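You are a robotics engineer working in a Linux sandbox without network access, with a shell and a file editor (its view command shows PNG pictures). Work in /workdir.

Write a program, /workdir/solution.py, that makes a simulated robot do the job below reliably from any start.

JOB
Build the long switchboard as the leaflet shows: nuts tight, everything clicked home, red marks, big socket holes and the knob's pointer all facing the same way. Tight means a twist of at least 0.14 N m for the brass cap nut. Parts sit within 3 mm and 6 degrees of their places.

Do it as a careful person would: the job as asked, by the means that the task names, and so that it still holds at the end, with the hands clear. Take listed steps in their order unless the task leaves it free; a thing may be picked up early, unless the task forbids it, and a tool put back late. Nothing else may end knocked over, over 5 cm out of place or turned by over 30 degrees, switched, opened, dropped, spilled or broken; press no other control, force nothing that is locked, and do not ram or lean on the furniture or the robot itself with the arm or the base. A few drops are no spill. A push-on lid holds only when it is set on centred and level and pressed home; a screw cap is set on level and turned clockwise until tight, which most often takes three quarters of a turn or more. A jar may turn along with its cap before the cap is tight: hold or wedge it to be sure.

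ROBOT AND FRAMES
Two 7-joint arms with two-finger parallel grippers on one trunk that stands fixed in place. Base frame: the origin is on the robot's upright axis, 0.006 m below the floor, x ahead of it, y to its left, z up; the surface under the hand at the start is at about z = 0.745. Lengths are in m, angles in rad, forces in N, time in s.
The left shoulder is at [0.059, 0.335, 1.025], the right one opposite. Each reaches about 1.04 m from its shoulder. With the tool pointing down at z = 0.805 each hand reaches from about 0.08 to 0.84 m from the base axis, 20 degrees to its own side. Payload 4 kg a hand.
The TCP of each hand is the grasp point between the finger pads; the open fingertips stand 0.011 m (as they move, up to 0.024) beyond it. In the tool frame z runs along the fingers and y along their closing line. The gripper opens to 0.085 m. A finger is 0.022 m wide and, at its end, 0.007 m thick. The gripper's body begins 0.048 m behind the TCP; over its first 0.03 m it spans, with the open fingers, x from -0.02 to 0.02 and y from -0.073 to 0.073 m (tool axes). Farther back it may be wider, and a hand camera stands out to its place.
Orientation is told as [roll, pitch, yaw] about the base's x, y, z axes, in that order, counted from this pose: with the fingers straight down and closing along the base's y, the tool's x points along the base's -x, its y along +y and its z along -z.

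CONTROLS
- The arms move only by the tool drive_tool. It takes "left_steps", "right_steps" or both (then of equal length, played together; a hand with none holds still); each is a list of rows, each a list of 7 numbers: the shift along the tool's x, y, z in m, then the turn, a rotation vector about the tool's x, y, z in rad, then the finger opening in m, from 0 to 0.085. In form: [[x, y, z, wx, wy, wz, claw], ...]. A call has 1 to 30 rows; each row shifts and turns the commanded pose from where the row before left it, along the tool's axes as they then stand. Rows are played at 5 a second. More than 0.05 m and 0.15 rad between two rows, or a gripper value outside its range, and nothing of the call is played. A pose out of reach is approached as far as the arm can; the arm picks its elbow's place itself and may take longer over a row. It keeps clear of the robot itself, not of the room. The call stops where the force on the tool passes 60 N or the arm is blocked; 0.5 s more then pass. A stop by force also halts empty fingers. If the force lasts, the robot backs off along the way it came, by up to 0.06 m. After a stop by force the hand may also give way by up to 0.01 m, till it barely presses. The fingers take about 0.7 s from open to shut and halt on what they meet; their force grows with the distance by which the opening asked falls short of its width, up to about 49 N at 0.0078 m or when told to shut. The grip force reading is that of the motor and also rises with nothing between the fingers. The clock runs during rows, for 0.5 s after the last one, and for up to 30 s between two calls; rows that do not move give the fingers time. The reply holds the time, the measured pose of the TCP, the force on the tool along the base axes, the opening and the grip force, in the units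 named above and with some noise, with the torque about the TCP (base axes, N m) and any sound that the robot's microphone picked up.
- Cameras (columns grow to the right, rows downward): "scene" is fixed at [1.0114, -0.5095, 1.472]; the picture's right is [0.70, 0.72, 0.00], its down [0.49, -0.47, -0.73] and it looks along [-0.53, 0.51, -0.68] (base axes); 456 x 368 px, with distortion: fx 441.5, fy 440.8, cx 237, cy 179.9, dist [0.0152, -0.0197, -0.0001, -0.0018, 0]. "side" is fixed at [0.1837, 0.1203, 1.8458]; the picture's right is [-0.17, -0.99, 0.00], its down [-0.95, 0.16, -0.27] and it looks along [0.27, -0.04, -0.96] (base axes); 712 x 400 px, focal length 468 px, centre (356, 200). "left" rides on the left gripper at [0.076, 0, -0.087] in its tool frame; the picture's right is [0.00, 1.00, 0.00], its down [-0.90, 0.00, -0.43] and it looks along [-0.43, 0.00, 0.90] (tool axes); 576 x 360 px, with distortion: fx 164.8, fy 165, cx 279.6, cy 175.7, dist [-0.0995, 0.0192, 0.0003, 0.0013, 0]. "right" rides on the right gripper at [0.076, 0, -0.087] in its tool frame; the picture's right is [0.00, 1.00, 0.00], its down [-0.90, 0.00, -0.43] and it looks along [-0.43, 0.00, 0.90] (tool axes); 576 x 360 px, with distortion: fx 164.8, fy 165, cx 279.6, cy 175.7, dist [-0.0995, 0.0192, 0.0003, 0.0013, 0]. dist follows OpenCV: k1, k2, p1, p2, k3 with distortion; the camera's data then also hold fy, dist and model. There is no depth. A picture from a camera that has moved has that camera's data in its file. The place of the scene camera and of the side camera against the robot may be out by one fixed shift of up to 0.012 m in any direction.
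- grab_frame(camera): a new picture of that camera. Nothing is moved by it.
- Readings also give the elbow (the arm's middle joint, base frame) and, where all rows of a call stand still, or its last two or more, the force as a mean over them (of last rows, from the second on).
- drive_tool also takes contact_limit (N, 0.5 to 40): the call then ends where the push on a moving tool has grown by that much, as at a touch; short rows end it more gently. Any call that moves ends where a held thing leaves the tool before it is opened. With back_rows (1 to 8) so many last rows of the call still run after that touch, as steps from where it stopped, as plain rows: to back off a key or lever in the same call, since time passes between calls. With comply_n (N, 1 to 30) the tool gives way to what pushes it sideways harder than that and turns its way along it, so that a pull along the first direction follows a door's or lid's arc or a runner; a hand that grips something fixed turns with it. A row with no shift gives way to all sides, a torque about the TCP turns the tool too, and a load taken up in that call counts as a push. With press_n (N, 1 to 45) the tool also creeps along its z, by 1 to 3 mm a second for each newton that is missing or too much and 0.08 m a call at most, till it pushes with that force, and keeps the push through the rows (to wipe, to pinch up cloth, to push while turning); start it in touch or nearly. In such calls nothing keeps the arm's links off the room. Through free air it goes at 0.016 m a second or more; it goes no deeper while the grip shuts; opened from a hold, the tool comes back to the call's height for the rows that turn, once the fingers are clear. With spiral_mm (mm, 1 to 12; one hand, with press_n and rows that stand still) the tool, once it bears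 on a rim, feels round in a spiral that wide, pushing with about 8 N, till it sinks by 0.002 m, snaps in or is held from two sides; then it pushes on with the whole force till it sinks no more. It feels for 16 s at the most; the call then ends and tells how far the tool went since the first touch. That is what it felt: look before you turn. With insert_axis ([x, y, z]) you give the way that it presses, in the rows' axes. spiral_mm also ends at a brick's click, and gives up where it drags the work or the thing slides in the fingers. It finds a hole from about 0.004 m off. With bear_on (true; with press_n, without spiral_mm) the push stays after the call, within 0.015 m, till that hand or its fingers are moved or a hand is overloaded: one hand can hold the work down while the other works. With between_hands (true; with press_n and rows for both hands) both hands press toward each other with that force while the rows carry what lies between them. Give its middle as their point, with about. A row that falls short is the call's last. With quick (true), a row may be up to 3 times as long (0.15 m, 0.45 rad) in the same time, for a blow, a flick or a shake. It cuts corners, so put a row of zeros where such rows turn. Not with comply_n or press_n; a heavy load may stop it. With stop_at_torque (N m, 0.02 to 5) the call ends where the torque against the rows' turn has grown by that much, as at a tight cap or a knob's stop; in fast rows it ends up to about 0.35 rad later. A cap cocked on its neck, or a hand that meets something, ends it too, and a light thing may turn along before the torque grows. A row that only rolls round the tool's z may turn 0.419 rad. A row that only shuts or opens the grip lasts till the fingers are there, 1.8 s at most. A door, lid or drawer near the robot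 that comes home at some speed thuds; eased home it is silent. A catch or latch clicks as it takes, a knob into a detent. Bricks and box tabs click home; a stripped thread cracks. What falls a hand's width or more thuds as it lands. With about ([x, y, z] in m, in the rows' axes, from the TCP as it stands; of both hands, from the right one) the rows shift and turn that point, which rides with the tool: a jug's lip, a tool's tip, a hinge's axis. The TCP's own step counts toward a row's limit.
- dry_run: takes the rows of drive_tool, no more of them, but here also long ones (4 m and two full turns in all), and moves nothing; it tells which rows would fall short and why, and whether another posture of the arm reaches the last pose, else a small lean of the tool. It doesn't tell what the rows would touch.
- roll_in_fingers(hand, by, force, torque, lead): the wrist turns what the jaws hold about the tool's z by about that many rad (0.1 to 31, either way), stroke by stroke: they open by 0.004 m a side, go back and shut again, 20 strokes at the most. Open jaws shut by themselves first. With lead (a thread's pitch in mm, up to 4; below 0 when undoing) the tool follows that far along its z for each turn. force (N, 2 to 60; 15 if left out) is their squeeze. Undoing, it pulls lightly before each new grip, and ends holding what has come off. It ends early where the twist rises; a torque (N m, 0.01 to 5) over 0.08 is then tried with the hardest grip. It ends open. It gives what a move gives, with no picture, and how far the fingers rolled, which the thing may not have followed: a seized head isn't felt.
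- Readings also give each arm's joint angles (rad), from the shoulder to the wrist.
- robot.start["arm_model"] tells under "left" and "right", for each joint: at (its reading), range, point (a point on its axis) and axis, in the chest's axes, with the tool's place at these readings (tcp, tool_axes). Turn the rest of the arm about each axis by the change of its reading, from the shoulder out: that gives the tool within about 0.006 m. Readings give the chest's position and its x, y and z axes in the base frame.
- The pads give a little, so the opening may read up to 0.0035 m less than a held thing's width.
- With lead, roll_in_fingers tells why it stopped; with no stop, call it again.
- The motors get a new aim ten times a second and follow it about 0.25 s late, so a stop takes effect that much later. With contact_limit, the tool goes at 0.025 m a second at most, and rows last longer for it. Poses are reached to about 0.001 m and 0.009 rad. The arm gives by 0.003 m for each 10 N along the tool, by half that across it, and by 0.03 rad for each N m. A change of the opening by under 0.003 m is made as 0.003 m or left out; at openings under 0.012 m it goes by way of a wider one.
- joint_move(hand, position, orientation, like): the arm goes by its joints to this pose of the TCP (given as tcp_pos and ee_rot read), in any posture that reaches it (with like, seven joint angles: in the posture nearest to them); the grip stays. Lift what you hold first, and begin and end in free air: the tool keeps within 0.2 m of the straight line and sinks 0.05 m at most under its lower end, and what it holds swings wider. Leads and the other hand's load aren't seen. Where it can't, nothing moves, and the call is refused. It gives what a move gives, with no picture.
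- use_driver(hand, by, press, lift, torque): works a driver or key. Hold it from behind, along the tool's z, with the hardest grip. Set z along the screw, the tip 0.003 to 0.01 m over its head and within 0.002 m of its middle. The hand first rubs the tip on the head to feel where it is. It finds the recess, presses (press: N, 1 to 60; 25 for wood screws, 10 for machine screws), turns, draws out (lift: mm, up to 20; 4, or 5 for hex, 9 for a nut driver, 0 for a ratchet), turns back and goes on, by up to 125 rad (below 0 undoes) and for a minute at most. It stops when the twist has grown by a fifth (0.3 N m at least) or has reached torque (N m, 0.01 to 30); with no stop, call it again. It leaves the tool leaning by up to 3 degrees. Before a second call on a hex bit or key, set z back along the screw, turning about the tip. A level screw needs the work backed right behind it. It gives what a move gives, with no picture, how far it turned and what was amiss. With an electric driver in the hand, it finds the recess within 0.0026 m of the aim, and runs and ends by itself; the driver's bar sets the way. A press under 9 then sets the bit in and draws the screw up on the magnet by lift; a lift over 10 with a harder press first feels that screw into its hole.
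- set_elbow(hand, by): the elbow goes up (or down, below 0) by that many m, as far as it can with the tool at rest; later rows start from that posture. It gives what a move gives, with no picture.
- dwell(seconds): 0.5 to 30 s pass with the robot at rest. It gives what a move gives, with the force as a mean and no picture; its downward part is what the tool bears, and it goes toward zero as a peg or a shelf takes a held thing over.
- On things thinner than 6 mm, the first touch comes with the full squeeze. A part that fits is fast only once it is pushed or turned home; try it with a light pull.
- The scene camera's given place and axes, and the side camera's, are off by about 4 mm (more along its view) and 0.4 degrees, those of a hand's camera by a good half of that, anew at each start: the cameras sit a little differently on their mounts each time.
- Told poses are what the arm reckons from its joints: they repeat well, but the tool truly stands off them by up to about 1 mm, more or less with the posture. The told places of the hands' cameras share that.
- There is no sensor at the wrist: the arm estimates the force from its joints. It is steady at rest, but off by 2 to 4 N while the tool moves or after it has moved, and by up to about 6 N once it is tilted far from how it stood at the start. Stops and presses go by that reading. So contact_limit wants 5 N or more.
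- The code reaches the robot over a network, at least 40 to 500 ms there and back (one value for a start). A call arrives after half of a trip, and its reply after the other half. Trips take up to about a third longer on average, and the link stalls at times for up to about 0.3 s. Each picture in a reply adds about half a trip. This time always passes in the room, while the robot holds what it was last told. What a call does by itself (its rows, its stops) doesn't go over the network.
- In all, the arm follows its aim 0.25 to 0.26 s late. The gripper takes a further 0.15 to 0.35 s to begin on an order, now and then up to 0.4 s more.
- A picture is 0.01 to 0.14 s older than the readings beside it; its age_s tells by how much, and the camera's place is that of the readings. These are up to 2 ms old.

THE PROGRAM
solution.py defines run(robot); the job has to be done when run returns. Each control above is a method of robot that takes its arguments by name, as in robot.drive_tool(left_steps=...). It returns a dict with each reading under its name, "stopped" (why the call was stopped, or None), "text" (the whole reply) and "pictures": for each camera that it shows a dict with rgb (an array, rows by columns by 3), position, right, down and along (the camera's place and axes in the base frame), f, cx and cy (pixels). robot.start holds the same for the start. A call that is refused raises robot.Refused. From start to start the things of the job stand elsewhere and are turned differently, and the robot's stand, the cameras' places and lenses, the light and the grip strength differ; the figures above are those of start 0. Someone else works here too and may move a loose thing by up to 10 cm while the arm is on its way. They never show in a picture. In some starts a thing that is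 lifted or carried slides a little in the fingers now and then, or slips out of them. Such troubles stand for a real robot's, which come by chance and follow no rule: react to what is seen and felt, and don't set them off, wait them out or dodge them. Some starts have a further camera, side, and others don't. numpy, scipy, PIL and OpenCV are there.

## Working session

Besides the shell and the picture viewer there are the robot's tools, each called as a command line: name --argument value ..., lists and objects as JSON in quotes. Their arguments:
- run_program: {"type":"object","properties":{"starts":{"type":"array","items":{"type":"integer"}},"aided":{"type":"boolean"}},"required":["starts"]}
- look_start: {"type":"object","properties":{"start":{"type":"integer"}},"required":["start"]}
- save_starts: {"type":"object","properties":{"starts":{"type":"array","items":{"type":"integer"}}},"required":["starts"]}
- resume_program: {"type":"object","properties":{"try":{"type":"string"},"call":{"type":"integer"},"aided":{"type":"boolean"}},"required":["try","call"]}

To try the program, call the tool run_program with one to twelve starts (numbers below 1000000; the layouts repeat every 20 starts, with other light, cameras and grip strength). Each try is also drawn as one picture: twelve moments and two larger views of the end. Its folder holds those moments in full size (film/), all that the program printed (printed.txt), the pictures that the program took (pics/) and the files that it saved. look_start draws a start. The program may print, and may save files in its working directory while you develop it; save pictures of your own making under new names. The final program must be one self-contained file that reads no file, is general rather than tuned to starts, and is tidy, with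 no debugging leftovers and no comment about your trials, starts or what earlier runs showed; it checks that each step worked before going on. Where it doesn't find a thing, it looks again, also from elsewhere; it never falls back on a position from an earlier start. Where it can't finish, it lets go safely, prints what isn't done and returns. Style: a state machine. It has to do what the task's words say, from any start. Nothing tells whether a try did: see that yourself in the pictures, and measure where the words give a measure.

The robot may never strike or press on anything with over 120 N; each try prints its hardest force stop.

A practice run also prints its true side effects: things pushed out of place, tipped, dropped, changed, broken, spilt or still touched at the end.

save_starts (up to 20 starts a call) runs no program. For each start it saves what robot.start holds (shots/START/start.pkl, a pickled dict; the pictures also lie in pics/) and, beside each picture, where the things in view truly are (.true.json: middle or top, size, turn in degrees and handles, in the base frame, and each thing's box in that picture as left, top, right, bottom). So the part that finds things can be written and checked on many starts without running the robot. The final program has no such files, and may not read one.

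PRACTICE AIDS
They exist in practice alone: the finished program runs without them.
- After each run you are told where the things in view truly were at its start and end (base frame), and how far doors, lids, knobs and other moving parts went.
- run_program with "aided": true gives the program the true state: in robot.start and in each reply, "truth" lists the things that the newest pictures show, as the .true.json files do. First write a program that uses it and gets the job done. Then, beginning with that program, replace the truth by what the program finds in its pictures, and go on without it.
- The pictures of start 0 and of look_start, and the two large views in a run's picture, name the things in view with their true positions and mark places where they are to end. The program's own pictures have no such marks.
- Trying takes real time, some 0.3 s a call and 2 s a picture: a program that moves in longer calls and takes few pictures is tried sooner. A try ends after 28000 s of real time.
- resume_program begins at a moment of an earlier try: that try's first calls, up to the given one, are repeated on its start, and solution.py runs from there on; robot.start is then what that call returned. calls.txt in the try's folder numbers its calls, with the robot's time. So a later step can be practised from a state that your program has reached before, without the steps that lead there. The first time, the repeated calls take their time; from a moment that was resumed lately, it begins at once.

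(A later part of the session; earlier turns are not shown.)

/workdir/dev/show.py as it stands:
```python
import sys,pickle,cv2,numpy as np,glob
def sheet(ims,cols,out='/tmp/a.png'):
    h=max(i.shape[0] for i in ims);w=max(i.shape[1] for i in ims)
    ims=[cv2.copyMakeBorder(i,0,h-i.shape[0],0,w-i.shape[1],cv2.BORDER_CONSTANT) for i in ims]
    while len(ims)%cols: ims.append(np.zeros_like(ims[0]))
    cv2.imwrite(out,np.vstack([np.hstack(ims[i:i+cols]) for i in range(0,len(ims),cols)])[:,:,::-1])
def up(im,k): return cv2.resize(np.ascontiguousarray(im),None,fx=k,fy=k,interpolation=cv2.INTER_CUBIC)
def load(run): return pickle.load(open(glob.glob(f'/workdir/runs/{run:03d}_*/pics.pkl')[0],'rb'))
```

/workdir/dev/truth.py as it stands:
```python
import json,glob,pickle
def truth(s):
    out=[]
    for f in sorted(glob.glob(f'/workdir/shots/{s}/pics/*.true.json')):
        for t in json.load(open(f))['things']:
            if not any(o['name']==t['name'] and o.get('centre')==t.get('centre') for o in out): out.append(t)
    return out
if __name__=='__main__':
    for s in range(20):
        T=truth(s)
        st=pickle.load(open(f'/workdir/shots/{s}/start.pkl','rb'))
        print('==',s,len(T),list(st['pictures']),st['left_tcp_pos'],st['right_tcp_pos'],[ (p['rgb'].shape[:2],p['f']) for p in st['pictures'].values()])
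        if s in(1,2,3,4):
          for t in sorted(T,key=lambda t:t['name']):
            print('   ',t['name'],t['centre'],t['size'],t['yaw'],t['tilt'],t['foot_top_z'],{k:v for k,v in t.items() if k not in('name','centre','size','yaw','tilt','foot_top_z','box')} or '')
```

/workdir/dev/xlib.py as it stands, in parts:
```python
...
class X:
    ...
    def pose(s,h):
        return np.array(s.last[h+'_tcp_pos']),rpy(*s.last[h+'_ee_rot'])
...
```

View /tmp/a.png

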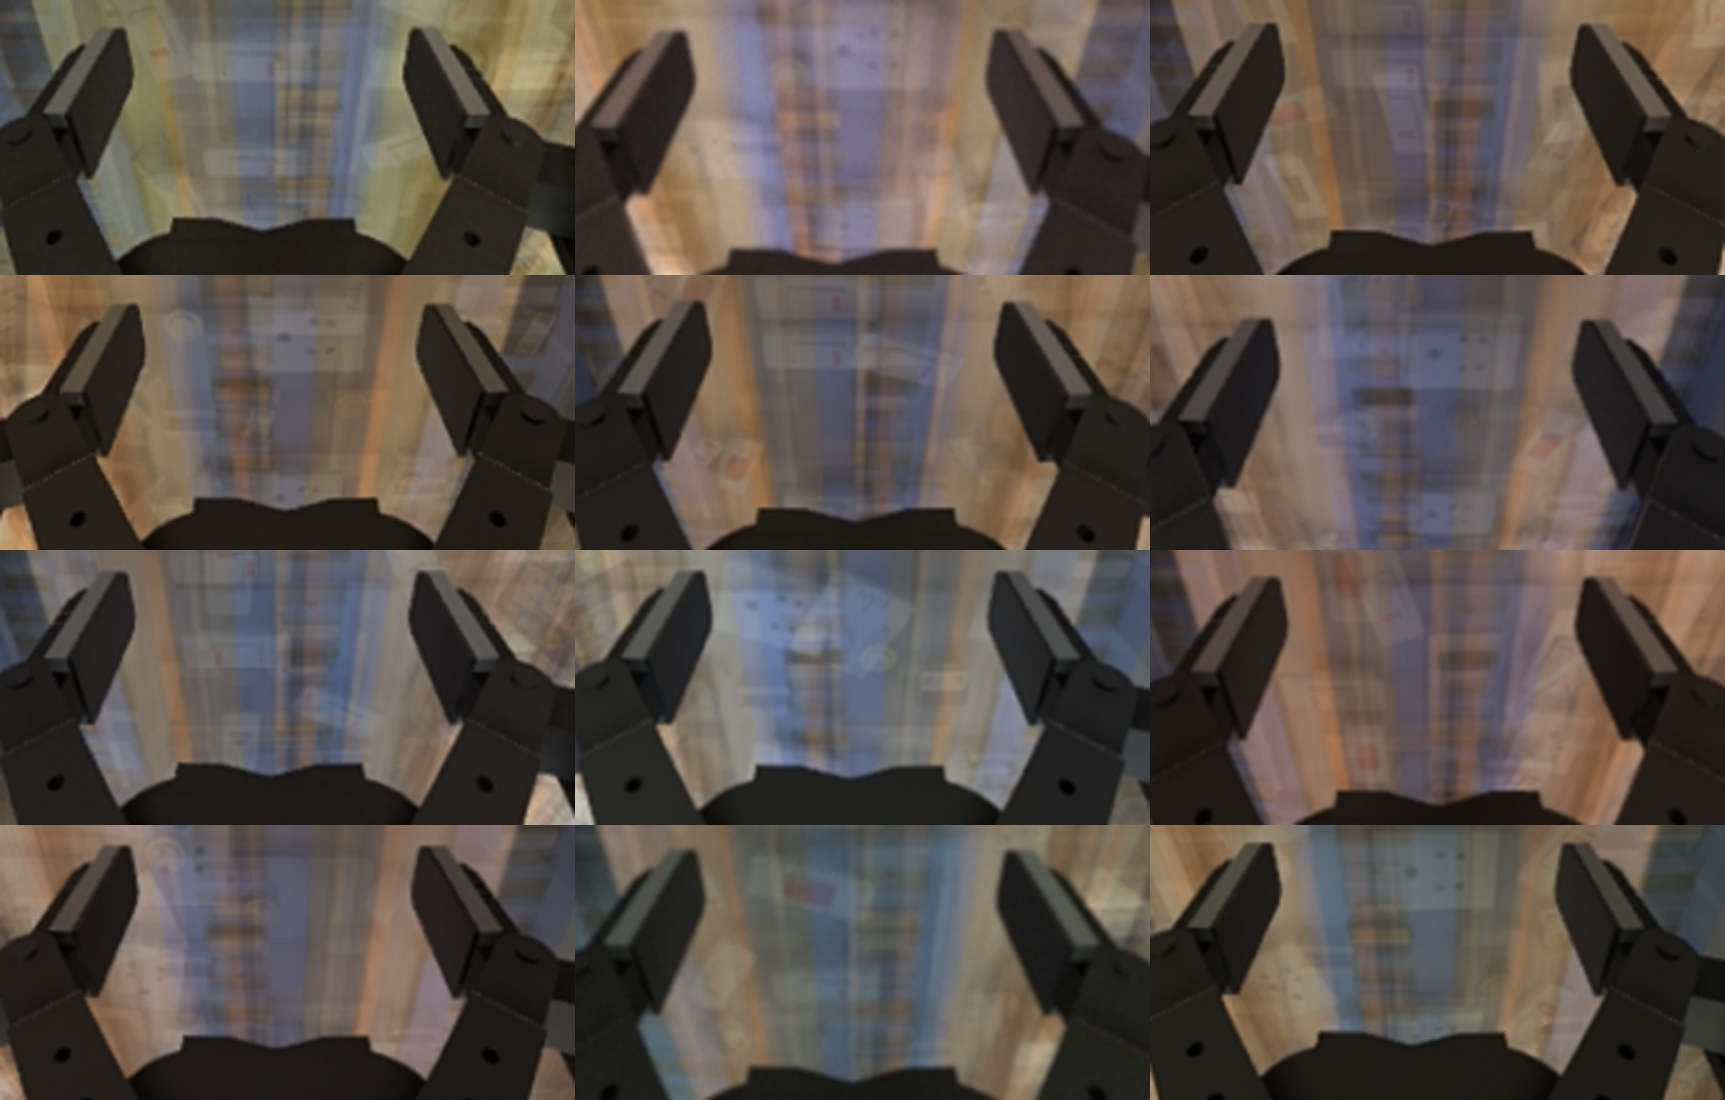

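```bash
cd /workdir; mkdir -p src; cat > src/00_head.py <<'E'
"""Builds the long switchboard with two arms and their hand cameras."""
from dataclasses import dataclass, field
from enum import Enum, auto
from functools import cached_property

import cv2
import numpy as np
from scipy import ndimage
from scipy.spatial.transform import Rotation

cv2.setNumThreads(1)

MM = 0.001
HANDS = ("left", "right")
X, Y, Z = np.eye(3)


# ---------------------------------------------------------------------------
# Geometry
# ---------------------------------------------------------------------------

def turn(vector):
    """Rotation matrix (or matrices) of a rotation vector in rad."""
    return Rotation.from_rotvec(vector).as_matrix()


def spin(axis, degrees):
    """Rotation matrix about a unit axis."""
    return turn(np.asarray(axis) * np.radians(degrees))


def turn_vector(matrix):
    return Rotation.from_matrix(matrix).as_rotvec()


def unit(vector):
    vector = np.asarray(vector)
    return vector / np.maximum(np.linalg.norm(vector, axis=-1, keepdims=True), 1e-12)


def degrees_between(a, b):
    return float(np.degrees(np.arccos(np.clip(unit(a) @ unit(b), -1, 1))))


class Pose:
    """A rigid placement: origin p and axes R (columns)."""

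    def __init__(self, p=(0, 0, 0), R=None):
        self.p = np.array(p, float)
        self.R = np.eye(3) if R is None else np.array(R, float)

    def __matmul__(self, other):
        return Pose(self.p + self.R @ other.p, self.R @ other.R)

    def __call__(self, points):
        return np.asarray(points) @ self.R.T + self.p

    @property
    def inverse(self):
        return Pose(-self.R.T @ self.p, self.R.T)

    @property
    def tilt(self):
        return degrees_between(self.R[:, 2], Z)

    def shifted(self, by):
        return Pose(self.p + by, self.R)

    def nudged(self, step):
        """Shifted by step[:3] and turned by step[3:6], both in the outer frame."""
        return Pose(self.p + step[:3], turn(step[3:6]) @ self.R)

    def gap(self, other):
        """Distance in m and angle in degrees to another pose."""
        return (float(np.linalg.norm(self.p - other.p)),
                float(np.degrees(np.linalg.norm(turn_vector(self.R.T @ other.R)))))


E
cat > src/10_camera.py <<'E'
# ---------------------------------------------------------------------------
# Cameras
# ---------------------------------------------------------------------------

def told_camera_pose(picture):
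    u, _, vt = np.linalg.svd(np.column_stack([picture[k] for k in ("right", "down", "along")]))
    return Pose(picture["position"], u @ vt)


def sample(image, pixels):
    """Bilinear look-up of an image at pixels of shape (a, b, 2)."""
    return cv2.remap(image, np.ascontiguousarray(pixels, np.float32), None, cv2.INTER_LINEAR,
                     borderMode=cv2.BORDER_REPLICATE)


class Camera:
    """A hand camera: its lens, where it is said to sit on the tool, and where it is found to sit."""

    def __init__(self, picture, tool):
        self.focal = np.array([picture["f"], picture.get("fy", picture["f"])], np.float32)
        self.centre = np.array([picture["cx"], picture["cy"]], np.float32) - 0.5
        self.dist = [float(k) for k in picture.get("dist", np.zeros(5))]
        self.shape = picture["rgb"].shape[:2]
        self.told_mount = tool.inverse @ told_camera_pose(picture)
        self.mount = self.told_mount

    def pixels(self, points):
        """Pixels of points that are given in the camera's own frame."""
        k1, k2, p1, p2, k3 = self.dist
        depth = np.maximum(points[..., 2], 0.01)
        x, y = np.clip(points[..., 0] / depth, -4, 4), np.clip(points[..., 1] / depth, -4, 4)
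        r2 = x * x + y * y
        common = 1 + r2 * (k1 + r2 * (k2 + r2 * k3)) + 2 * p1 * y + 2 * p2 * x
        return np.stack([(x * common + p2 * r2) * self.focal[0] + self.centre[0],
                         (y * common + p1 * r2) * self.focal[1] + self.centre[1]], -1)

    def rays(self, pixels):
        """Unit rays through pixels, in the camera's own frame."""
        seen = ((np.asarray(pixels, float) - self.centre) / self.focal).reshape(-1, 1, 2)
        flat = cv2.undistortPointsIter(seen, np.eye(3), np.array(self.dist), None, None,
                                       (cv2.TERM_CRITERIA_COUNT, 20, 0))[:, 0]
        return unit(np.column_stack([flat, np.ones(len(flat))]))


class View:
    """One picture of a hand camera, with the tool's pose and opening when it was taken."""

    def __init__(self, camera, picture, opening):
        self.camera = camera
        self.rgb = np.ascontiguousarray(picture["rgb"])
        self.tool = told_camera_pose(picture) @ camera.told_mount.inverse
        self.opening = opening

    @property
    def eye(self):
        return self.tool @ self.camera.mount

    def project(self, points):
        return self.camera.pixels(self.eye.inverse(points))

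    def on_level(self, pixels, height):
        """Where the rays through pixels meet the level plane at this height."""
        eye = self.eye
        rays = self.camera.rays(pixels) @ eye.R.T
        return eye.p + rays * ((height - eye.p[2]) / np.minimum(rays[:, 2:], -0.02))


E
cat > dev/data.py <<'E'
import os
os.environ.setdefault('OPENBLAS_NUM_THREADS','1')
import glob,pickle,sys,time
open('/tmp/sol_%d.py'%os.getpid(),'w').write(''.join(open(f).read() for f in sorted(glob.glob('/workdir/src/*.py'))))
sys.path.insert(0,'/tmp'); sys.dont_write_bytecode=True
S=__import__('sol_%d'%os.getpid()); sys.modules['sol']=S
globals().update({k:v for k,v in vars(S).items() if not k.startswith('__')})
from show import sheet,up
from truth import truth
np.set_printoptions(precision=2,suppress=True,linewidth=200)
STARTS=[0,1,3,5,6,7,8,9,10,12,13,14]
def start_tool(st,h):
    return Pose(st[h+'_tcp_pos'],Rotation.from_euler('xyz',st[h+'_ee_rot']).as_matrix()@np.diag([-1.,1,-1]))
def cameras(s):
    st=pickle.load(open(f'/workdir/shots/{s}/start.pkl','rb'))
    return {h:Camera(st['pictures'][h],start_tool(st,h)) for h in HANDS}
def views(s,run=7,cams=None):
    cams=cams or cameras(s); out=[]
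    for p in pickle.load(open(f'/workdir/runs/{run:03d}_start{s}/pics.pkl','rb')):
        if 'pic' in p:
            v=View(cams[p['cam']],p['pic'],p['widths'][p['cam']]); v.tag=p['tag']; v.hand=p['cam']; v.truth=p['truth']; v.poses=p['poses']; out.append(v)
    return out,cams
def true_plate(s):
    t=[t for t in truth(s) if 'plate' in t['name']][0]
    return Pose(np.array(t['centre'])+[0,0,0.0015],spin(Z,t['yaw'])),t['size'][0]/0.352
def ortho(v,pose,x0,x1,y0,y1,res,z=0,k=1,grid=10,gain=1):
    xs=np.arange(x0,x1,res);ys=np.arange(y1,y0,-res)
    G=np.stack([*np.meshgrid(xs,ys),np.full((len(ys),len(xs)),z)],-1)*MM*k
    im=cv2.remap(v.rgb,v.project(pose(G)).astype(np.float32),None,cv2.INTER_CUBIC)
    if gain!=1: im=np.clip(im*float(gain),0,255).astype(np.uint8)
    if grid:
        for x in np.arange(np.ceil(x0/grid)*grid,x1,grid):
            cv2.putText(im,'%d'%x,(int((x-x0)/res)-10,12),0,0.38,(0,255,0),1)
            for y in np.arange(np.ceil(y0/grid)*grid,y1,grid):
                cv2.circle(im,(int(round((x-x0)/res)),int(round((y1-y)/res))),1,(0,255,0),-1)
        for y in np.arange(np.ceil(y0/grid)*grid,y1,grid): cv2.putText(im,'%d'%y,(0,int((y1-y)/res)+4),0,0.38,(0,255,0),1)
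    return im
E
cd dev; python3 - <<'E'
from data import *
V,c=views(0); P,k=true_plate(0)
L=[v for v in V if v.hand=='left']
sheet([ortho(L[7],P,-190,10,-45,45,0.125),ortho(L[12],P,-10,190,-45,45,0.125)],1)
E
```

```text
(no output)
```

View /tmp/a.png

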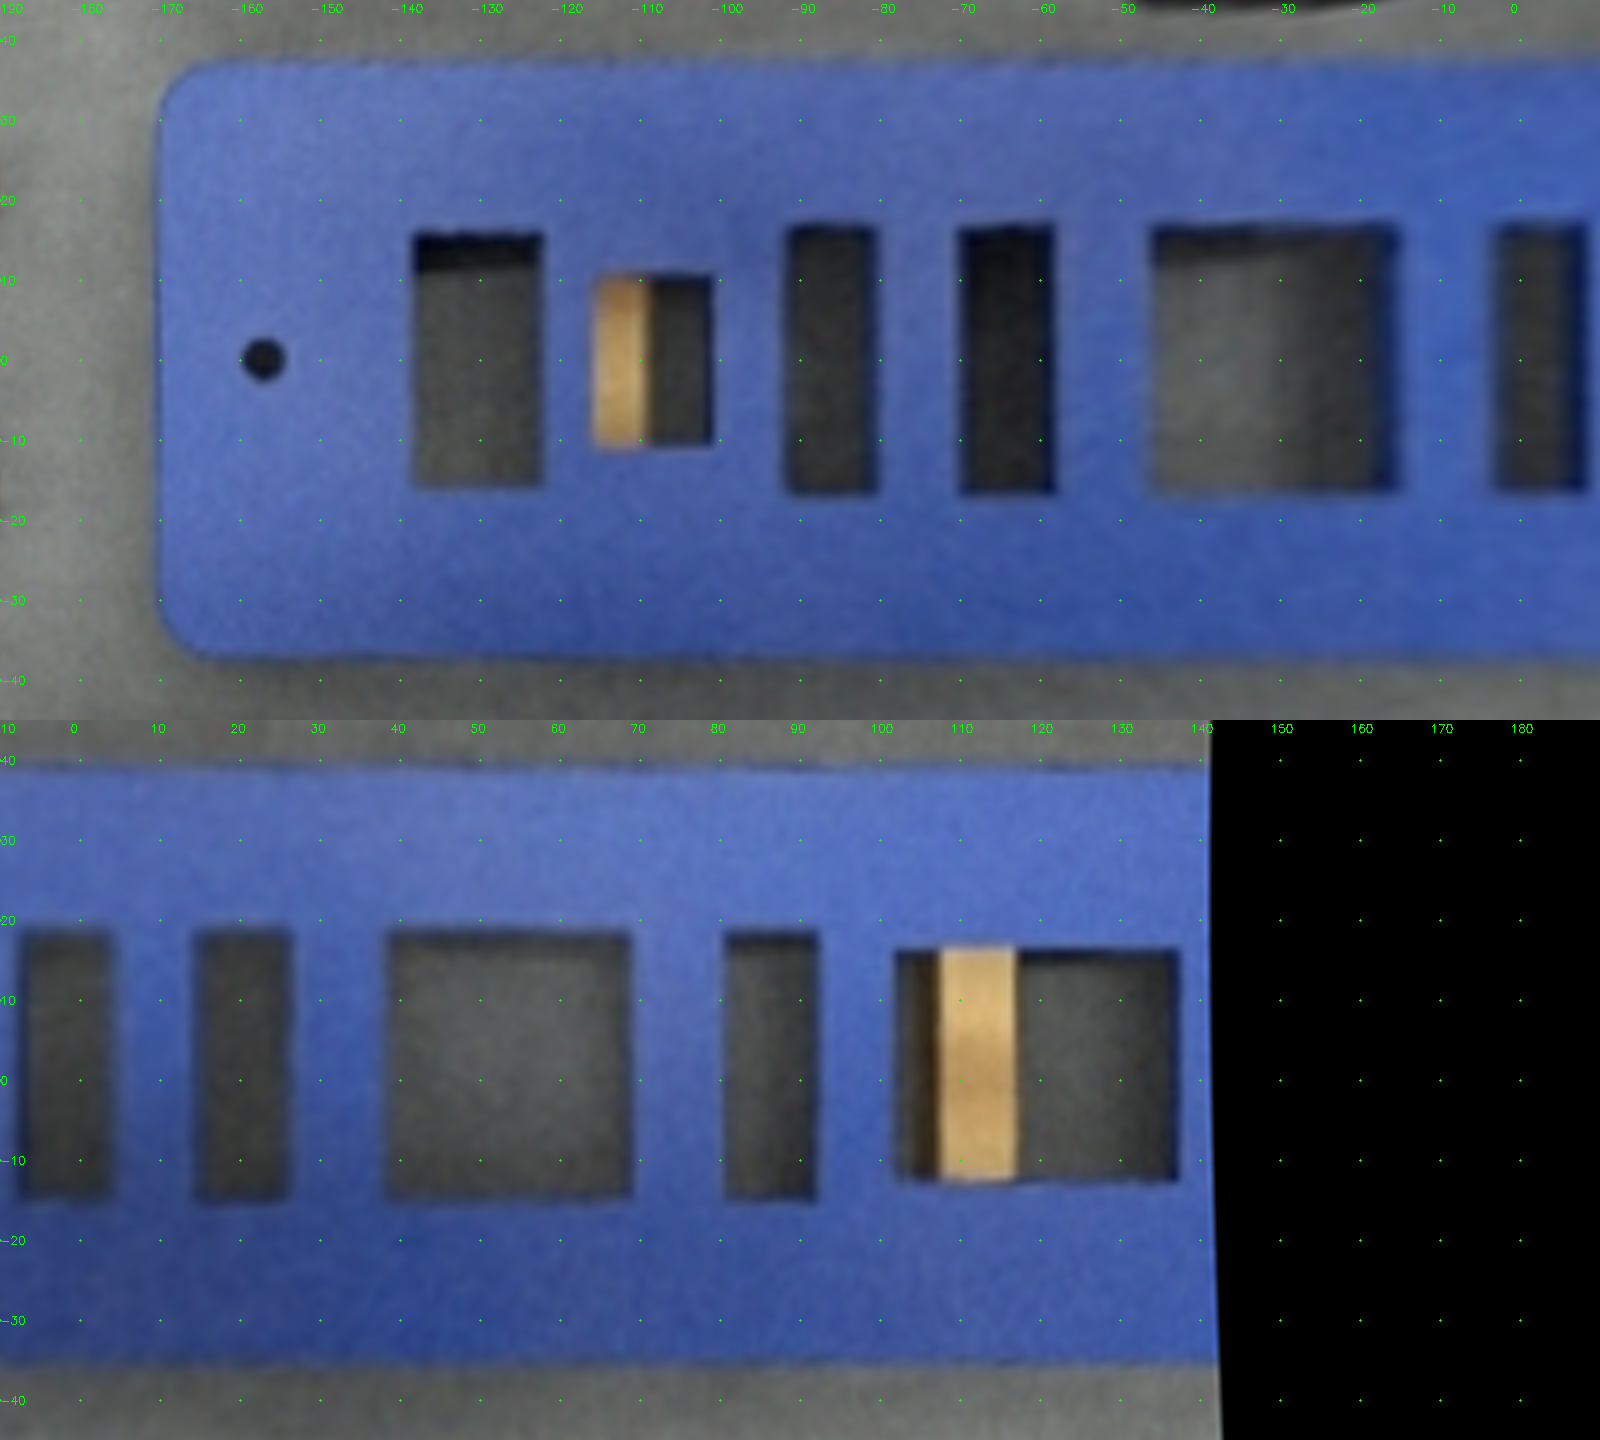

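```bash
cd /workdir/dev; python3 - <<'E'
from data import *
V,c=views(0,5)
H=[v for v in V if v.tag=='hand']
ims=[]
for v,Rr in zip(H[:2],(np.column_stack([X,Z,-Y]),np.column_stack([Y,Z,X]))):
    T=Pose(*v.poses['left'])
    ims.append(ortho(v,T@Pose(R=Rr),-120,120,-220,50,0.33,grid=20,gain=1.8))
    print(T.inverse(v.eye.p))
sheet(ims,2)
E
```

```text
[-0.02  0.21 -0.01]
[ 0.21  0.02 -0.01]
```

View /tmp/a.png

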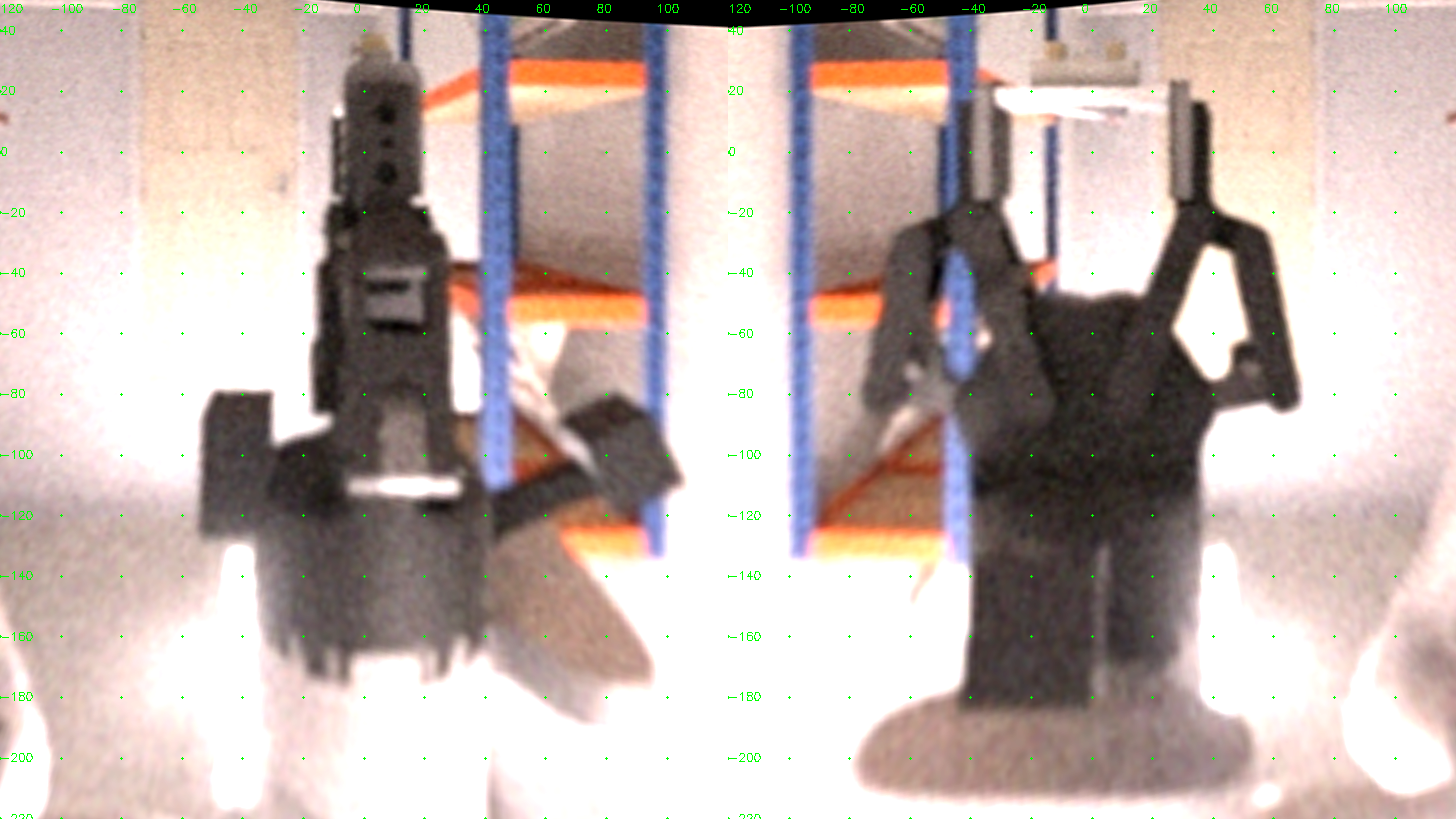

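```bash
cd /workdir
cat > src/05_hand_shape.py <<'E'
# ---------------------------------------------------------------------------
# The shape of a hand, in the tool frame
# ---------------------------------------------------------------------------

WIDE_OPEN = 0.085
TOOL_DOWN = np.diag([-1.0, 1.0, -1.0])
CAMERA_ON_TOOL = np.array([0.076, 0.0, -0.087])


def fingertip(opening):
    """How far the fingertips stand beyond the TCP; they swing forward as they close."""
    return float(np.sqrt(0.0571 ** 2 - (opening / 2 - 0.005) ** 2) - 0.0322)


def finger_sections(opening):
    """One finger as a chain of cross-sections: (half width in x, inner y, outer y, z) in mm."""
    half, tip = opening / 2 / MM, fingertip(opening) / MM
    return [(7, half, half + 7, tip), (11, half, half + 7, tip - 4),
            (11, half, half + 12, tip - 7), (11, half, half + 12, tip - 38),
            (19, half, half + 32, tip - 45), (20, 0, 73, -80)]


def section_corners(half_x, inner, outer, z):
    return np.array([[-half_x, inner, z], [half_x, inner, z], [half_x, outer, z], [-half_x, outer, z]]) * MM


def hand_pieces(opening):
    """The corners of the convex pieces of the hand that its own camera can see."""
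    rings = [section_corners(*section) for section in finger_sections(opening)]
    finger = [np.vstack(pair) for pair in zip(rings, rings[1:])]
    palm = np.vstack([section_corners(18, -18, 18, -46), section_corners(26, -45, 45, -80)])
    return finger + [piece * [1, -1, 1] for piece in finger] + [palm]


E
python3 - <<'E'
s=open('/workdir/src/10_camera.py').read().rstrip('\n')+'\n'
s+='''
    def unmasked(self, margin):
        """1 where the picture shows the room and not the hand itself."""
        mask = np.zeros(self.camera.shape, np.uint8)
        mask[2:-2, 2:-2] = 1
        for piece in hand_pieces(self.opening):
            piece = ((piece[:, None] + piece) / 2).reshape(-1, 3)
            corners = self.camera.pixels(self.camera.mount.inverse(piece))
            cv2.fillConvexPoly(mask, cv2.convexHull(np.round(corners).astype(np.int32)), 0)
        return cv2.erode(mask, np.ones((2 * margin + 1,) * 2, np.uint8))

    @cached_property
    def clear(self):
        return self.unmasked(6)

    def shows(self, pixels):
        """Which of these pixels (n, 2) lie in the picture and off the hand."""
        return sample(self.clear, np.reshape(pixels, (-1, 1, 2)))[:, 0] > 0


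'''
open('/workdir/src/10_camera.py','w').write(s)
E
cat > src/15_edges.py <<'E'
# ---------------------------------------------------------------------------
# Fitting known outlines to pictures
# ---------------------------------------------------------------------------

BLUE = np.array([-0.6, -0.1, 0.9], np.float32)
BRIGHT = np.array([0.15, 0.45, 0.4], np.float32)


@dataclass
class Outline:
    """Points along the edges of a flat face, across which one colour mix falls off."""
    points: np.ndarray
    outward: np.ndarray
    facing: np.ndarray
    wall: np.ndarray

    def __add__(self, other):
        return Outline(*(np.concatenate([a, b]) for a, b in zip(vars(self).values(), vars(other).values())))

    def where(self, keep):
        return Outline(*(a[keep] for a in vars(self).values()))


def level_outline(points, outward, wall, hole):
    """Outline of an upward face (mm); wall is how far the face's side drops at the edge."""
    count = len(points)
    return Outline(np.array(points) * MM, np.array(outward) * (-1.0 if hole else 1.0),
                   np.tile(Z, (count, 1)), np.full(count, wall * MM))


def rectangle_outline(centre, size, wall=0.0, hole=False, corner=1.5, pitch=2.0):
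    points, outward = [], []
    for out, along, across, length in ((X, Y, *size), (Y, X, *size[::-1])):
        end = length / 2 - corner
        for t in np.linspace(-end, end, int(2 * end / pitch) + 2):
            for side in (out, -out):
                points.append(centre + side * across / 2 + along * t)
                outward.append(side)
    return level_outline(points, outward, wall, hole)


def ring(count):
    angles = np.arange(count) * 2 * np.pi / count
    return np.column_stack([np.cos(angles), np.sin(angles), np.zeros(count)])


def circle_outline(centre, diameter, wall=0.0, hole=False):
    outward = ring(max(12, int(2 * diameter)))
    return level_outline(centre + outward * diameter / 2, outward, wall, hole)


@dataclass
class Sight:
    """An outline in one view; place maps the unknowns to its (maybe scaled) pose in the camera's frame."""
    view: View
    outline: Outline
    colour: np.ndarray
    place: callable
    contrast: float = 6.0

    def match(self, unknowns, reach):
        """Model points, the pixels where their edge is found, the edge normals, and how many were sought."""
        pose, outline, camera = self.place(unknowns), self.outline, self.view.camera
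        points, outward, facing = pose(outline.points), outline.outward @ pose.R.T, outline.facing @ pose.R.T
        pixels = camera.pixels(points)
        along = unit(camera.pixels(points + np.cross(facing, outward) * 1e-4) - pixels)
        normal = along[:, ::-1] * [1, -1]
        normal *= np.sign(np.sum(normal * (camera.pixels(points + outward * 1e-4) - pixels), 1))[:, None]
        wall = np.sum(normal * (camera.pixels(points - facing * outline.wall[:, None]) - pixels), 1)
        blurred_with_wall = (wall > 0.5) & (wall < 2.5) & (reach < 3)
        keep = (self.view.shows(pixels) & (np.sum(unit(points) * facing, 1) < -0.35)
                & (unit(points)[:, 2] > 0.55) & ~blurred_with_wall)
        pixels, normal = pixels[keep], normal[keep]
        if not keep.any():
            return outline.points[keep], pixels, normal, 0
        steps = np.arange(-reach - 1, reach + 1.01, 0.5)
        profile = sample(self.view.rgb, pixels[:, None] + normal[:, None] * steps[:, None]) @ self.colour
        fall = (profile[:, :-3] - profile[:, 3:]) / 1.5
        middle = (steps[:-3] + steps[3:]) / 2
        best = np.argmax(fall[:, 1:-1] / (1 + 0.5 * (middle[1:-1] / reach) ** 2), 1) + 1
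        before, peak, after = (fall[np.arange(len(best)), best + i] for i in (-1, 0, 1))
        offset = middle[best] + 0.25 * (after - before) / np.maximum(2 * peak - before - after, 1e-6)
        found = (peak > self.contrast) & (peak >= before) & (peak >= after)
        return (outline.points[keep][found], (pixels + normal * offset[:, None])[found], normal[found],
                int(keep.sum()))


@dataclass
class Fit:
    unknowns: np.ndarray
    matched: int
    share: float
    error: float


def fit_outlines(sights, spread, reaches=(4, 4, 2, 1.5, 1.5)):
    """Robust least squares of the edge distances; spread is the prior deviation of each unknown."""
    spread = np.array(spread, float)
    scaled = np.zeros(len(spread))
    for reach in reaches:
        matches = [sight.match(scaled * spread, reach) for sight in sights]

        def distances(values):
            return np.concatenate([
                np.sum((sight.view.camera.pixels(sight.place(values * spread)(points)) - found) * normal, 1)
                for sight, (points, found, normal, _) in zip(sights, matches)])

        miss = distances(scaled)
        slope = np.column_stack([(distances(scaled + 0.01 * e) - miss) / 0.01 for e in np.eye(len(spread))])
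        step = np.zeros(len(spread))
        for width in reach * np.array([1, 0.5, 0.3, 0.2]):
            weighted = slope.T / (1 + ((miss + slope @ step) / width) ** 2) / 0.5 ** 2
            step = -np.linalg.solve(weighted @ slope + np.eye(len(spread)), weighted @ miss + scaled)
        scaled += step
    miss = np.abs(miss + slope @ step)
    close = miss[miss < 0.6]
    return Fit(scaled * spread, len(close), len(close) / max(1, sum(m[3] for m in matches)),
               float(np.sqrt(np.mean(close ** 2))) if len(close) else np.inf)


E
cat > dev/calib.py <<'E'
from data import *
CUT=np.array([(-133.2,16.6,32.5),(-111,15.3,22),(-88.8,12.4,34.5),(-66.6,12.4,34.5),(-33.3,31.7,34.5),(0,12.4,34.5),(22.2,12.4,34.5),(55.5,31.7,34.5),(88.8,12.4,34.5),(122.1,36.5,29.8)])
def parts(CUT=CUT,size=(352,76.2),hole=(161,5.3)):
    return [rectangle_outline(np.zeros(3),size,3,corner=8,pitch=4)]+[rectangle_outline(X*u,(w,h),3,True,pitch=3) for u,w,h in CUT]+[circle_outline(X*hole[0]*s,hole[1],3,True) for s in(-1,1)]
def calib(V,cams,P,k,O):
    for it,reaches in enumerate(((7,7,4,4),(2,1.5,1.5))):
        def place(v,i):
            def f(x):
                Q=P.nudged(x[:6]); Q=Pose(Q.p,Q.R*(k+x[6]))
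                return (v.tool@v.camera.mount.nudged(x[7+6*i:13+6*i])).inverse@Q
            return f
        sights=[Sight(v,O,BLUE,place(v,HANDS.index(v.hand))) for v in V if v.shows(v.project(P(O.points))).mean()>0.2]
        F=fit_outlines(sights,[.01,.01,.01,.001,.001,.02,.03]+([.003]*3+[.005]*3)*2,reaches)
        x=F.unknowns; P=P.nudged(x[:6]); k+=x[6]
        for i,h in enumerate(HANDS): cams[h].mount=cams[h].mount.nudged(x[7+6*i:13+6*i])
        for v in V: v.__dict__.pop('clear',None)
    return P,k,F,[s.view for s in sights]
if __name__=='__main__':
    Os=parts(); O=sum(Os[1:],Os[0]); out={}; acc=[[] for o in Os]
    for s in STARTS:
        V,cams=views(s); P0,k0=true_plate(s); t=time.time()
        P,k,F,used=calib(V,cams,P0,k0,O)
        print(s,(P.p-P0.p)*1e3,'k %.4f %.4f'%(k,k0),F.matched,'%.2f %.2f'%(F.share,F.error),[np.r_[(c.mount.p-CAMERA_ON_TOOL)*1e3,np.degrees(turn_vector(c.mount.R@c.told_mount.R.T))] for c in cams.values()],'%.1f'%(time.time()-t))
        out[s]=((P.p,P.R),k,{h:(c.mount.p,c.mount.R) for h,c in cams.items()})
        ee=[]
        for v in used:
            si=Sight(v,O,BLUE,lambda x:v.eye.inverse@Pose(P.p,P.R*k).nudged(x))
            f=fit_outlines([si],[.001]*3+[.002]*3,(2,1.5)); ee.append(np.r_[f.unknowns[:3]*1e3,np.degrees(f.unknowns[3:]),f.error,f.share])
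            for j,o in enumerate(Os):
                si.outline=o; pts,found,n,_=si.match(f.unknowns,1.5)
                if len(pts)==0 or v.tag=='high': continue
                Q=P.nudged(f.unknowns).inverse@v.eye; r=v.camera.rays(found)@Q.R.T; q=(Q.p-r*Q.p[2]/r[:,2:])/k
                idx=[np.argmin(np.abs(o.points-p).sum(1)) for p in pts]; ow=o.outward[idx]
                acc[j].append(np.c_[ow[:,:2],np.sum((q-pts)*ow,1)*1e3,np.full(len(ow),k)])
        print('     per view',np.sqrt(np.mean(np.array(ee)**2,0)))
        if s==0: print(np.array(ee))
    pickle.dump(out,open('cal.pkl','wb'))
    for a in acc:
        a=np.vstack(a); print([ '%.2f(%d)'%(np.median(a[m,2]),m.sum()) if m.any() else '-' for m in (a[:,0]>.8,a[:,0]<-.8,a[:,1]>.8,a[:,1]<-.8)])
E
cd dev; python3 calib.py
```

```text
0 [ 0.68 -0.94 -0.49] k 1.0062 1.0000 3342 0.67 0.25 [array([ 1.73,  1.73, -3.01, -0.06,  0.1 ,  0.21]), array([-4.04,  1.47,  4.33, -0.33,  0.67,  0.19])] 0.3
     per view [0.42 0.38 0.7  0.1  0.07 0.06 0.23 0.8 ]
[[-0.02 -0.2  -0.08 -0.15 -0.05  0.01  0.2   0.93]
 [-0.42  1.14 -1.34  0.16 -0.05  0.07  0.23  0.82]
 [-0.08 -0.01  0.13  0.08  0.03  0.05  0.24  0.56]
 [ 0.2  -0.04  0.16 -0.05 -0.1  -0.1   0.24  0.79]
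 [-0.07  0.03 -0.32  0.05  0.04  0.03  0.25  0.73]
 [-0.38  0.18 -0.6   0.   -0.04 -0.04  0.22  0.94]
 [ 0.09 -0.5  -0.24 -0.03  0.   -0.02  0.18  1.  ]
 [-0.17  0.5  -1.87  0.05  0.03  0.01  0.22  0.92]
 [-0.58  0.02 -0.37 -0.03 -0.04  0.02  0.22  0.88]
 [ 0.21 -0.34  0.3  -0.21  0.01  0.01  0.25  0.85]
 [ 0.35  0.15  0.37 -0.08 -0.18  0.02  0.25  0.88]
 [ 0.05 -0.31 -0.97 -0.    0.    0.    0.21  0.71]
 [ 0.07 -0.2   0.6  -0.19 -0.04 -0.    0.26  0.81]
 [ 0.52  0.53  0.88  0.   -0.14  0.08  0.23  0.85]
 [ 0.15  0.05  0.17  0.02 -0.02 -0.    0.27  0.81]
 [-0.33  0.02 -0.21  0.11 -0.03  0.05  0.27  0.76]
 [-0.87  0.47 -0.18 -0.05 -0.06 -0.06  0.23  0.5 ]
 [-1.06  0.06  0.64  0.07 -0.01  0.16  0.25  0.46]]
1 [-0.09 -0.21 -0.3 ] k 0.9775 0.9688 3859 0.75 0.24 [array([-3.18, -0.84,  1.88,  0.1 ,  0.22, -0.28]), array([ 2.19, -1.11, -3.2 ,  0.25, -0.11,  0.07])] 0.3
     per view [0.33 0.59 0.83 0.12 0.09 0.04 0.21 0.89]
3 [-0.09 -0.55  0.72] k 0.9612 0.9545 3689 0.70 0.25 [array([-1.25,  0.35,  0.02,  0.35, -0.01, -0.04]), array([ 0.24, -1.45,  5.28,  0.04,  0.14, -0.35])] 0.3
     per view [0.41 0.6  0.76 0.12 0.07 0.06 0.22 0.85]
5 [-0.16  0.84  0.24] k 0.9652 0.9602 4048 0.80 0.24 [array([-0.19,  1.42, -3.46,  0.17, -0.11, -0.02]), array([-0.96, -0.45, -2.71,  0.09, -0.13, -0.01])] 0.3
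     per view [0.34 0.4  0.65 0.12 0.06 0.03 0.21 0.87]
6 [-0.11  0.11 -0.41] k 0.9763 0.9716 3868 0.76 0.23 [array([-1.21, -1.09,  4.12,  0.36, -0.35, -0.03]), array([-1.43, -0.44, -2.68, -0.03,  0.15, -0.22])] 0.3
     per view [0.32 0.26 0.61 0.11 0.07 0.02 0.21 0.83]
7 [ 0.57  0.84 -1.03] k 1.0074 1.0028 3678 0.74 0.24 [array([-3.85,  0.14,  4.06,  0.23, -0.04, -0.  ]), array([-2.14,  2.5 , -2.94,  0.13,  0.1 ,  0.02])] 0.3
     per view [0.26 0.19 0.42 0.11 0.07 0.03 0.23 0.81]
8 [ 0.6   0.1  -0.78] k 0.9784 0.9688 4131 0.81 0.24 [array([-0.33,  0.32, -1.07,  0.17,  0.26,  0.01]), array([-2.06,  1.42,  1.22,  0.  ,  0.3 , -0.1 ])] 0.3
     per view [0.25 0.52 0.66 0.11 0.06 0.04 0.22 0.88]
9 [0.32 0.44 0.36] k 1.0204 1.0114 3815 0.76 0.24 [array([ 1.05, -1.62,  3.28,  0.14,  0.24, -0.16]), array([-3.83,  1.3 ,  3.43,  0.34,  0.15, -0.32])] 0.3
     per view [0.33 0.66 0.65 0.13 0.09 0.05 0.22 0.88]
10 [-0.23 -0.32 -1.51] k 0.9914 0.9858 3743 0.73 0.24 [array([ 0.39, -0.46, -1.31, -0.12,  0.22,  0.09]), array([ 2.13, -0.81, -0.08,  0.13, -0.19,  0.08])] 0.3
     per view [0.38 0.3  0.56 0.08 0.07 0.05 0.21 0.82]
12 [-0.19 -0.08 -0.46] k 0.9864 0.9773 4102 0.80 0.25 [array([-4.68,  1.92,  3.7 ,  0.03, -0.07,  0.04]), array([-1.67,  0.6 ,  4.93,  0.1 ,  0.07, -0.18])] 0.3
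     per view [0.26 0.62 0.8  0.13 0.07 0.06 0.21 0.89]
13 [-0.16 -1.19 -1.06] k 0.9713 0.9659 3980 0.77 0.24 [array([-2.23,  1.07,  1.1 ,  0.2 ,  0.05,  0.03]), array([-1.47, -0.34,  2.02,  0.06,  0.09, -0.03])] 0.3
     per view [0.24 0.3  0.47 0.1  0.06 0.02 0.23 0.84]
14 [ 0.41 -0.6  -1.44] k 0.9721 0.9688 3802 0.72 0.24 [array([ 1.68, -0.16,  1.43,  0.09,  0.  ,  0.11]), array([-0.32,  0.83,  3.6 ,  0.16, -0.05, -0.25])] 0.3
     per view [0.35 0.29 0.5  0.11 0.07 0.07 0.22 0.82]
['-0.29(387)', '-0.75(252)', '-0.20(6898)', '-0.19(9418)']
['-0.22(283)', '0.31(746)', '0.15(381)', '0.10(549)']
['-0.20(421)', '0.46(395)', '0.18(419)', '0.12(673)']
['0.04(768)', '0.40(763)', '0.09(345)', '0.13(444)']
['0.06(742)', '0.41(560)', '0.08(288)', '0.12(414)']
['0.11(778)', '0.26(829)', '0.04(751)', '0.08(965)']
['0.33(651)', '0.27(706)', '0.12(358)', '0.16(478)']
['0.39(683)', '0.15(778)', '0.13(348)', '0.18(433)']
['0.37(679)', '-0.10(683)', '0.04(691)', '0.08(925)']
['0.46(547)', '-0.11(682)', '0.11(349)', '0.13(435)']
['0.44(373)', '-0.14(267)', '0.16(844)', '0.14(1286)']
['0.21(92)', '-0.10(201)', '0.14(137)', '0.10(216)']
['0.20(133)', '0.01(106)', '0.17(115)', '0.10(205)']
```

```bash
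cd /workdir/dev; sed -i 's#/0.352$#/0.354#' data.py; python3 - <<'E'
s=open('calib.py').read()
import re
s=re.sub(r"CUT=np.array.*","CUT=np.array([(-135,16.6,32.6),(-112.5,15.2,22),(-90,12.2,34.7),(-67.5,12.2,34.7),(-33.75,31.8,34.8),(0,12.2,34.7),(22.5,12.2,34.7),(56.25,31.8,34.8),(90,12.2,34.7),(123.75,36.7,29.9)])",s,1)
s=s.replace("size=(352,76.2),hole=(161,5.3)","size=(354,76.6),hole=(163,5.1)").replace("        if s==0: print(np.array(ee))\n","").replace("print('     per view'","(0 and '     per view'")
open('calib.py','w').write(s)
E
cat >> data.py <<'E'
def cviews(s,run=7):
    P,k,m=pickle.load(open('/workdir/dev/cal.pkl','rb'))[s]
    cams=cameras(s)
    for h in HANDS: cams[h].mount=Pose(*m[h])
    return views(s,run,cams)[0],Pose(*P),k
def mosaic(V,pose,x0,x1,y0,y1,res,z,k,grid=20,pw=30):
    xs=np.arange(x0,x1,res);ys=np.arange(y1,y0,-res)
    G=pose(np.stack([*np.meshgrid(xs,ys),np.full((len(ys),len(xs)),z)],-1)*MM*k); acc=0;ws=1e-30
    for v in V:
        px=v.project(G); w=(sample(v.clear,px)*unit(v.eye.p-G)[...,2]**pw)[...,None]
        acc=acc+w*sample(v.rgb,px); ws=ws+w
    im=(acc/ws).astype(np.uint8)
    for x in np.arange(np.ceil(x0/grid)*grid,x1,grid):
        cv2.putText(im,'%d'%x,(int((x-x0)/res)-12,12),0,0.33,(0,255,0),1)
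        for y in np.arange(np.ceil(y0/grid)*grid,y1,grid): cv2.circle(im,(int(round((x-x0)/res)),int(round((y1-y)/res))),1,(0,255,0),-1)
    for y in np.arange(np.ceil(y0/grid)*grid,y1,grid): cv2.putText(im,'%d'%y,(0,int((y1-y)/res)+4),0,0.38,(0,255,0),1)
    return im
E
python3 calib.py | cut -c1-70; python3 - <<'E'
from data import *
V,P,k=cviews(5); V=[v for v in V if v.tag=='scan']
sheet([mosaic(V,P,-440,0,-100,190,0.3,-3,k,pw=20),mosaic(V,P,0,440,-100,190,0.3,-3,k,pw=20)],1)
E
```

```text
0 [ 0.8  -1.    0.09] k 0.9958 0.9944 3793 0.76 0.23 [array([ 1.75,  1
1 [-0.09 -0.15 -0.08] k 0.9656 0.9633 4429 0.86 0.23 [array([-3.3 , -0
3 [ 0.11 -0.69  0.72] k 0.9493 0.9492 4343 0.82 0.22 [array([-1.33,  0
5 [-0.13  0.67  0.51] k 0.9561 0.9548 4694 0.92 0.21 [array([-0.29,  1
6 [-0.02  0.11  0.71] k 0.9676 0.9661 4436 0.87 0.21 [array([-0.9 , -0
7 [ 0.7   0.61 -0.41] k 0.9993 0.9972 4297 0.87 0.22 [array([-3.91,  0
8 [ 0.57  0.11 -0.83] k 0.9673 0.9633 4696 0.92 0.21 [array([-0.17,  0
9 [0.39 0.32 0.48] k 1.0077 1.0056 4427 0.87 0.23 [array([ 0.57, -1.15
10 [-0.15 -0.37 -1.06] k 0.9832 0.9802 4483 0.87 0.23 [array([ 0.6 , -
12 [-0.13 -0.06 -0.18] k 0.9742 0.9718 4790 0.93 0.21 [array([-4.91,  
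13 [-0.12 -1.31 -0.65] k 0.9625 0.9605 4612 0.89 0.22 [array([-2.03,  
14 [ 0.5  -0.61 -0.25] k 0.9641 0.9633 4324 0.82 0.24 [array([ 2.  ,  
['-0.23(816)', '-0.37(666)', '-0.12(7793)', '-0.12(9817)']
['-0.11(307)', '0.12(940)', '0.08(377)', '0.05(551)']
['-0.24(442)', '0.31(631)', '0.10(448)', '0.07(680)']
['-0.04(776)', '0.22(1206)', '0.11(340)', '0.08(438)']
['-0.02(732)', '0.25(831)', '0.11(296)', '0.08(416)']
['0.00(815)', '0.13(963)', '0.08(811)', '0.11(965)']
['0.21(825)', '0.20(826)', '0.10(394)', '0.15(487)']
['0.27(935)', '0.11(845)', '0.08(389)', '0.16(436)']
['0.20(995)', '-0.08(759)', '0.08(710)', '0.11(923)']
['0.29(1055)', '-0.12(763)', '0.09(350)', '0.09(432)']
['0.33(697)', '-0.10(294)', '0.10(854)', '0.10(1319)']
['0.17(97)', '-0.22(192)', '0.01(132)', '-0.02(218)']
['-0.02(184)', '0.10(111)', '-0.00(131)', '0.05(219)']<stdin>:3: DeprecationWarning: 'count' is passed as positional argument
```

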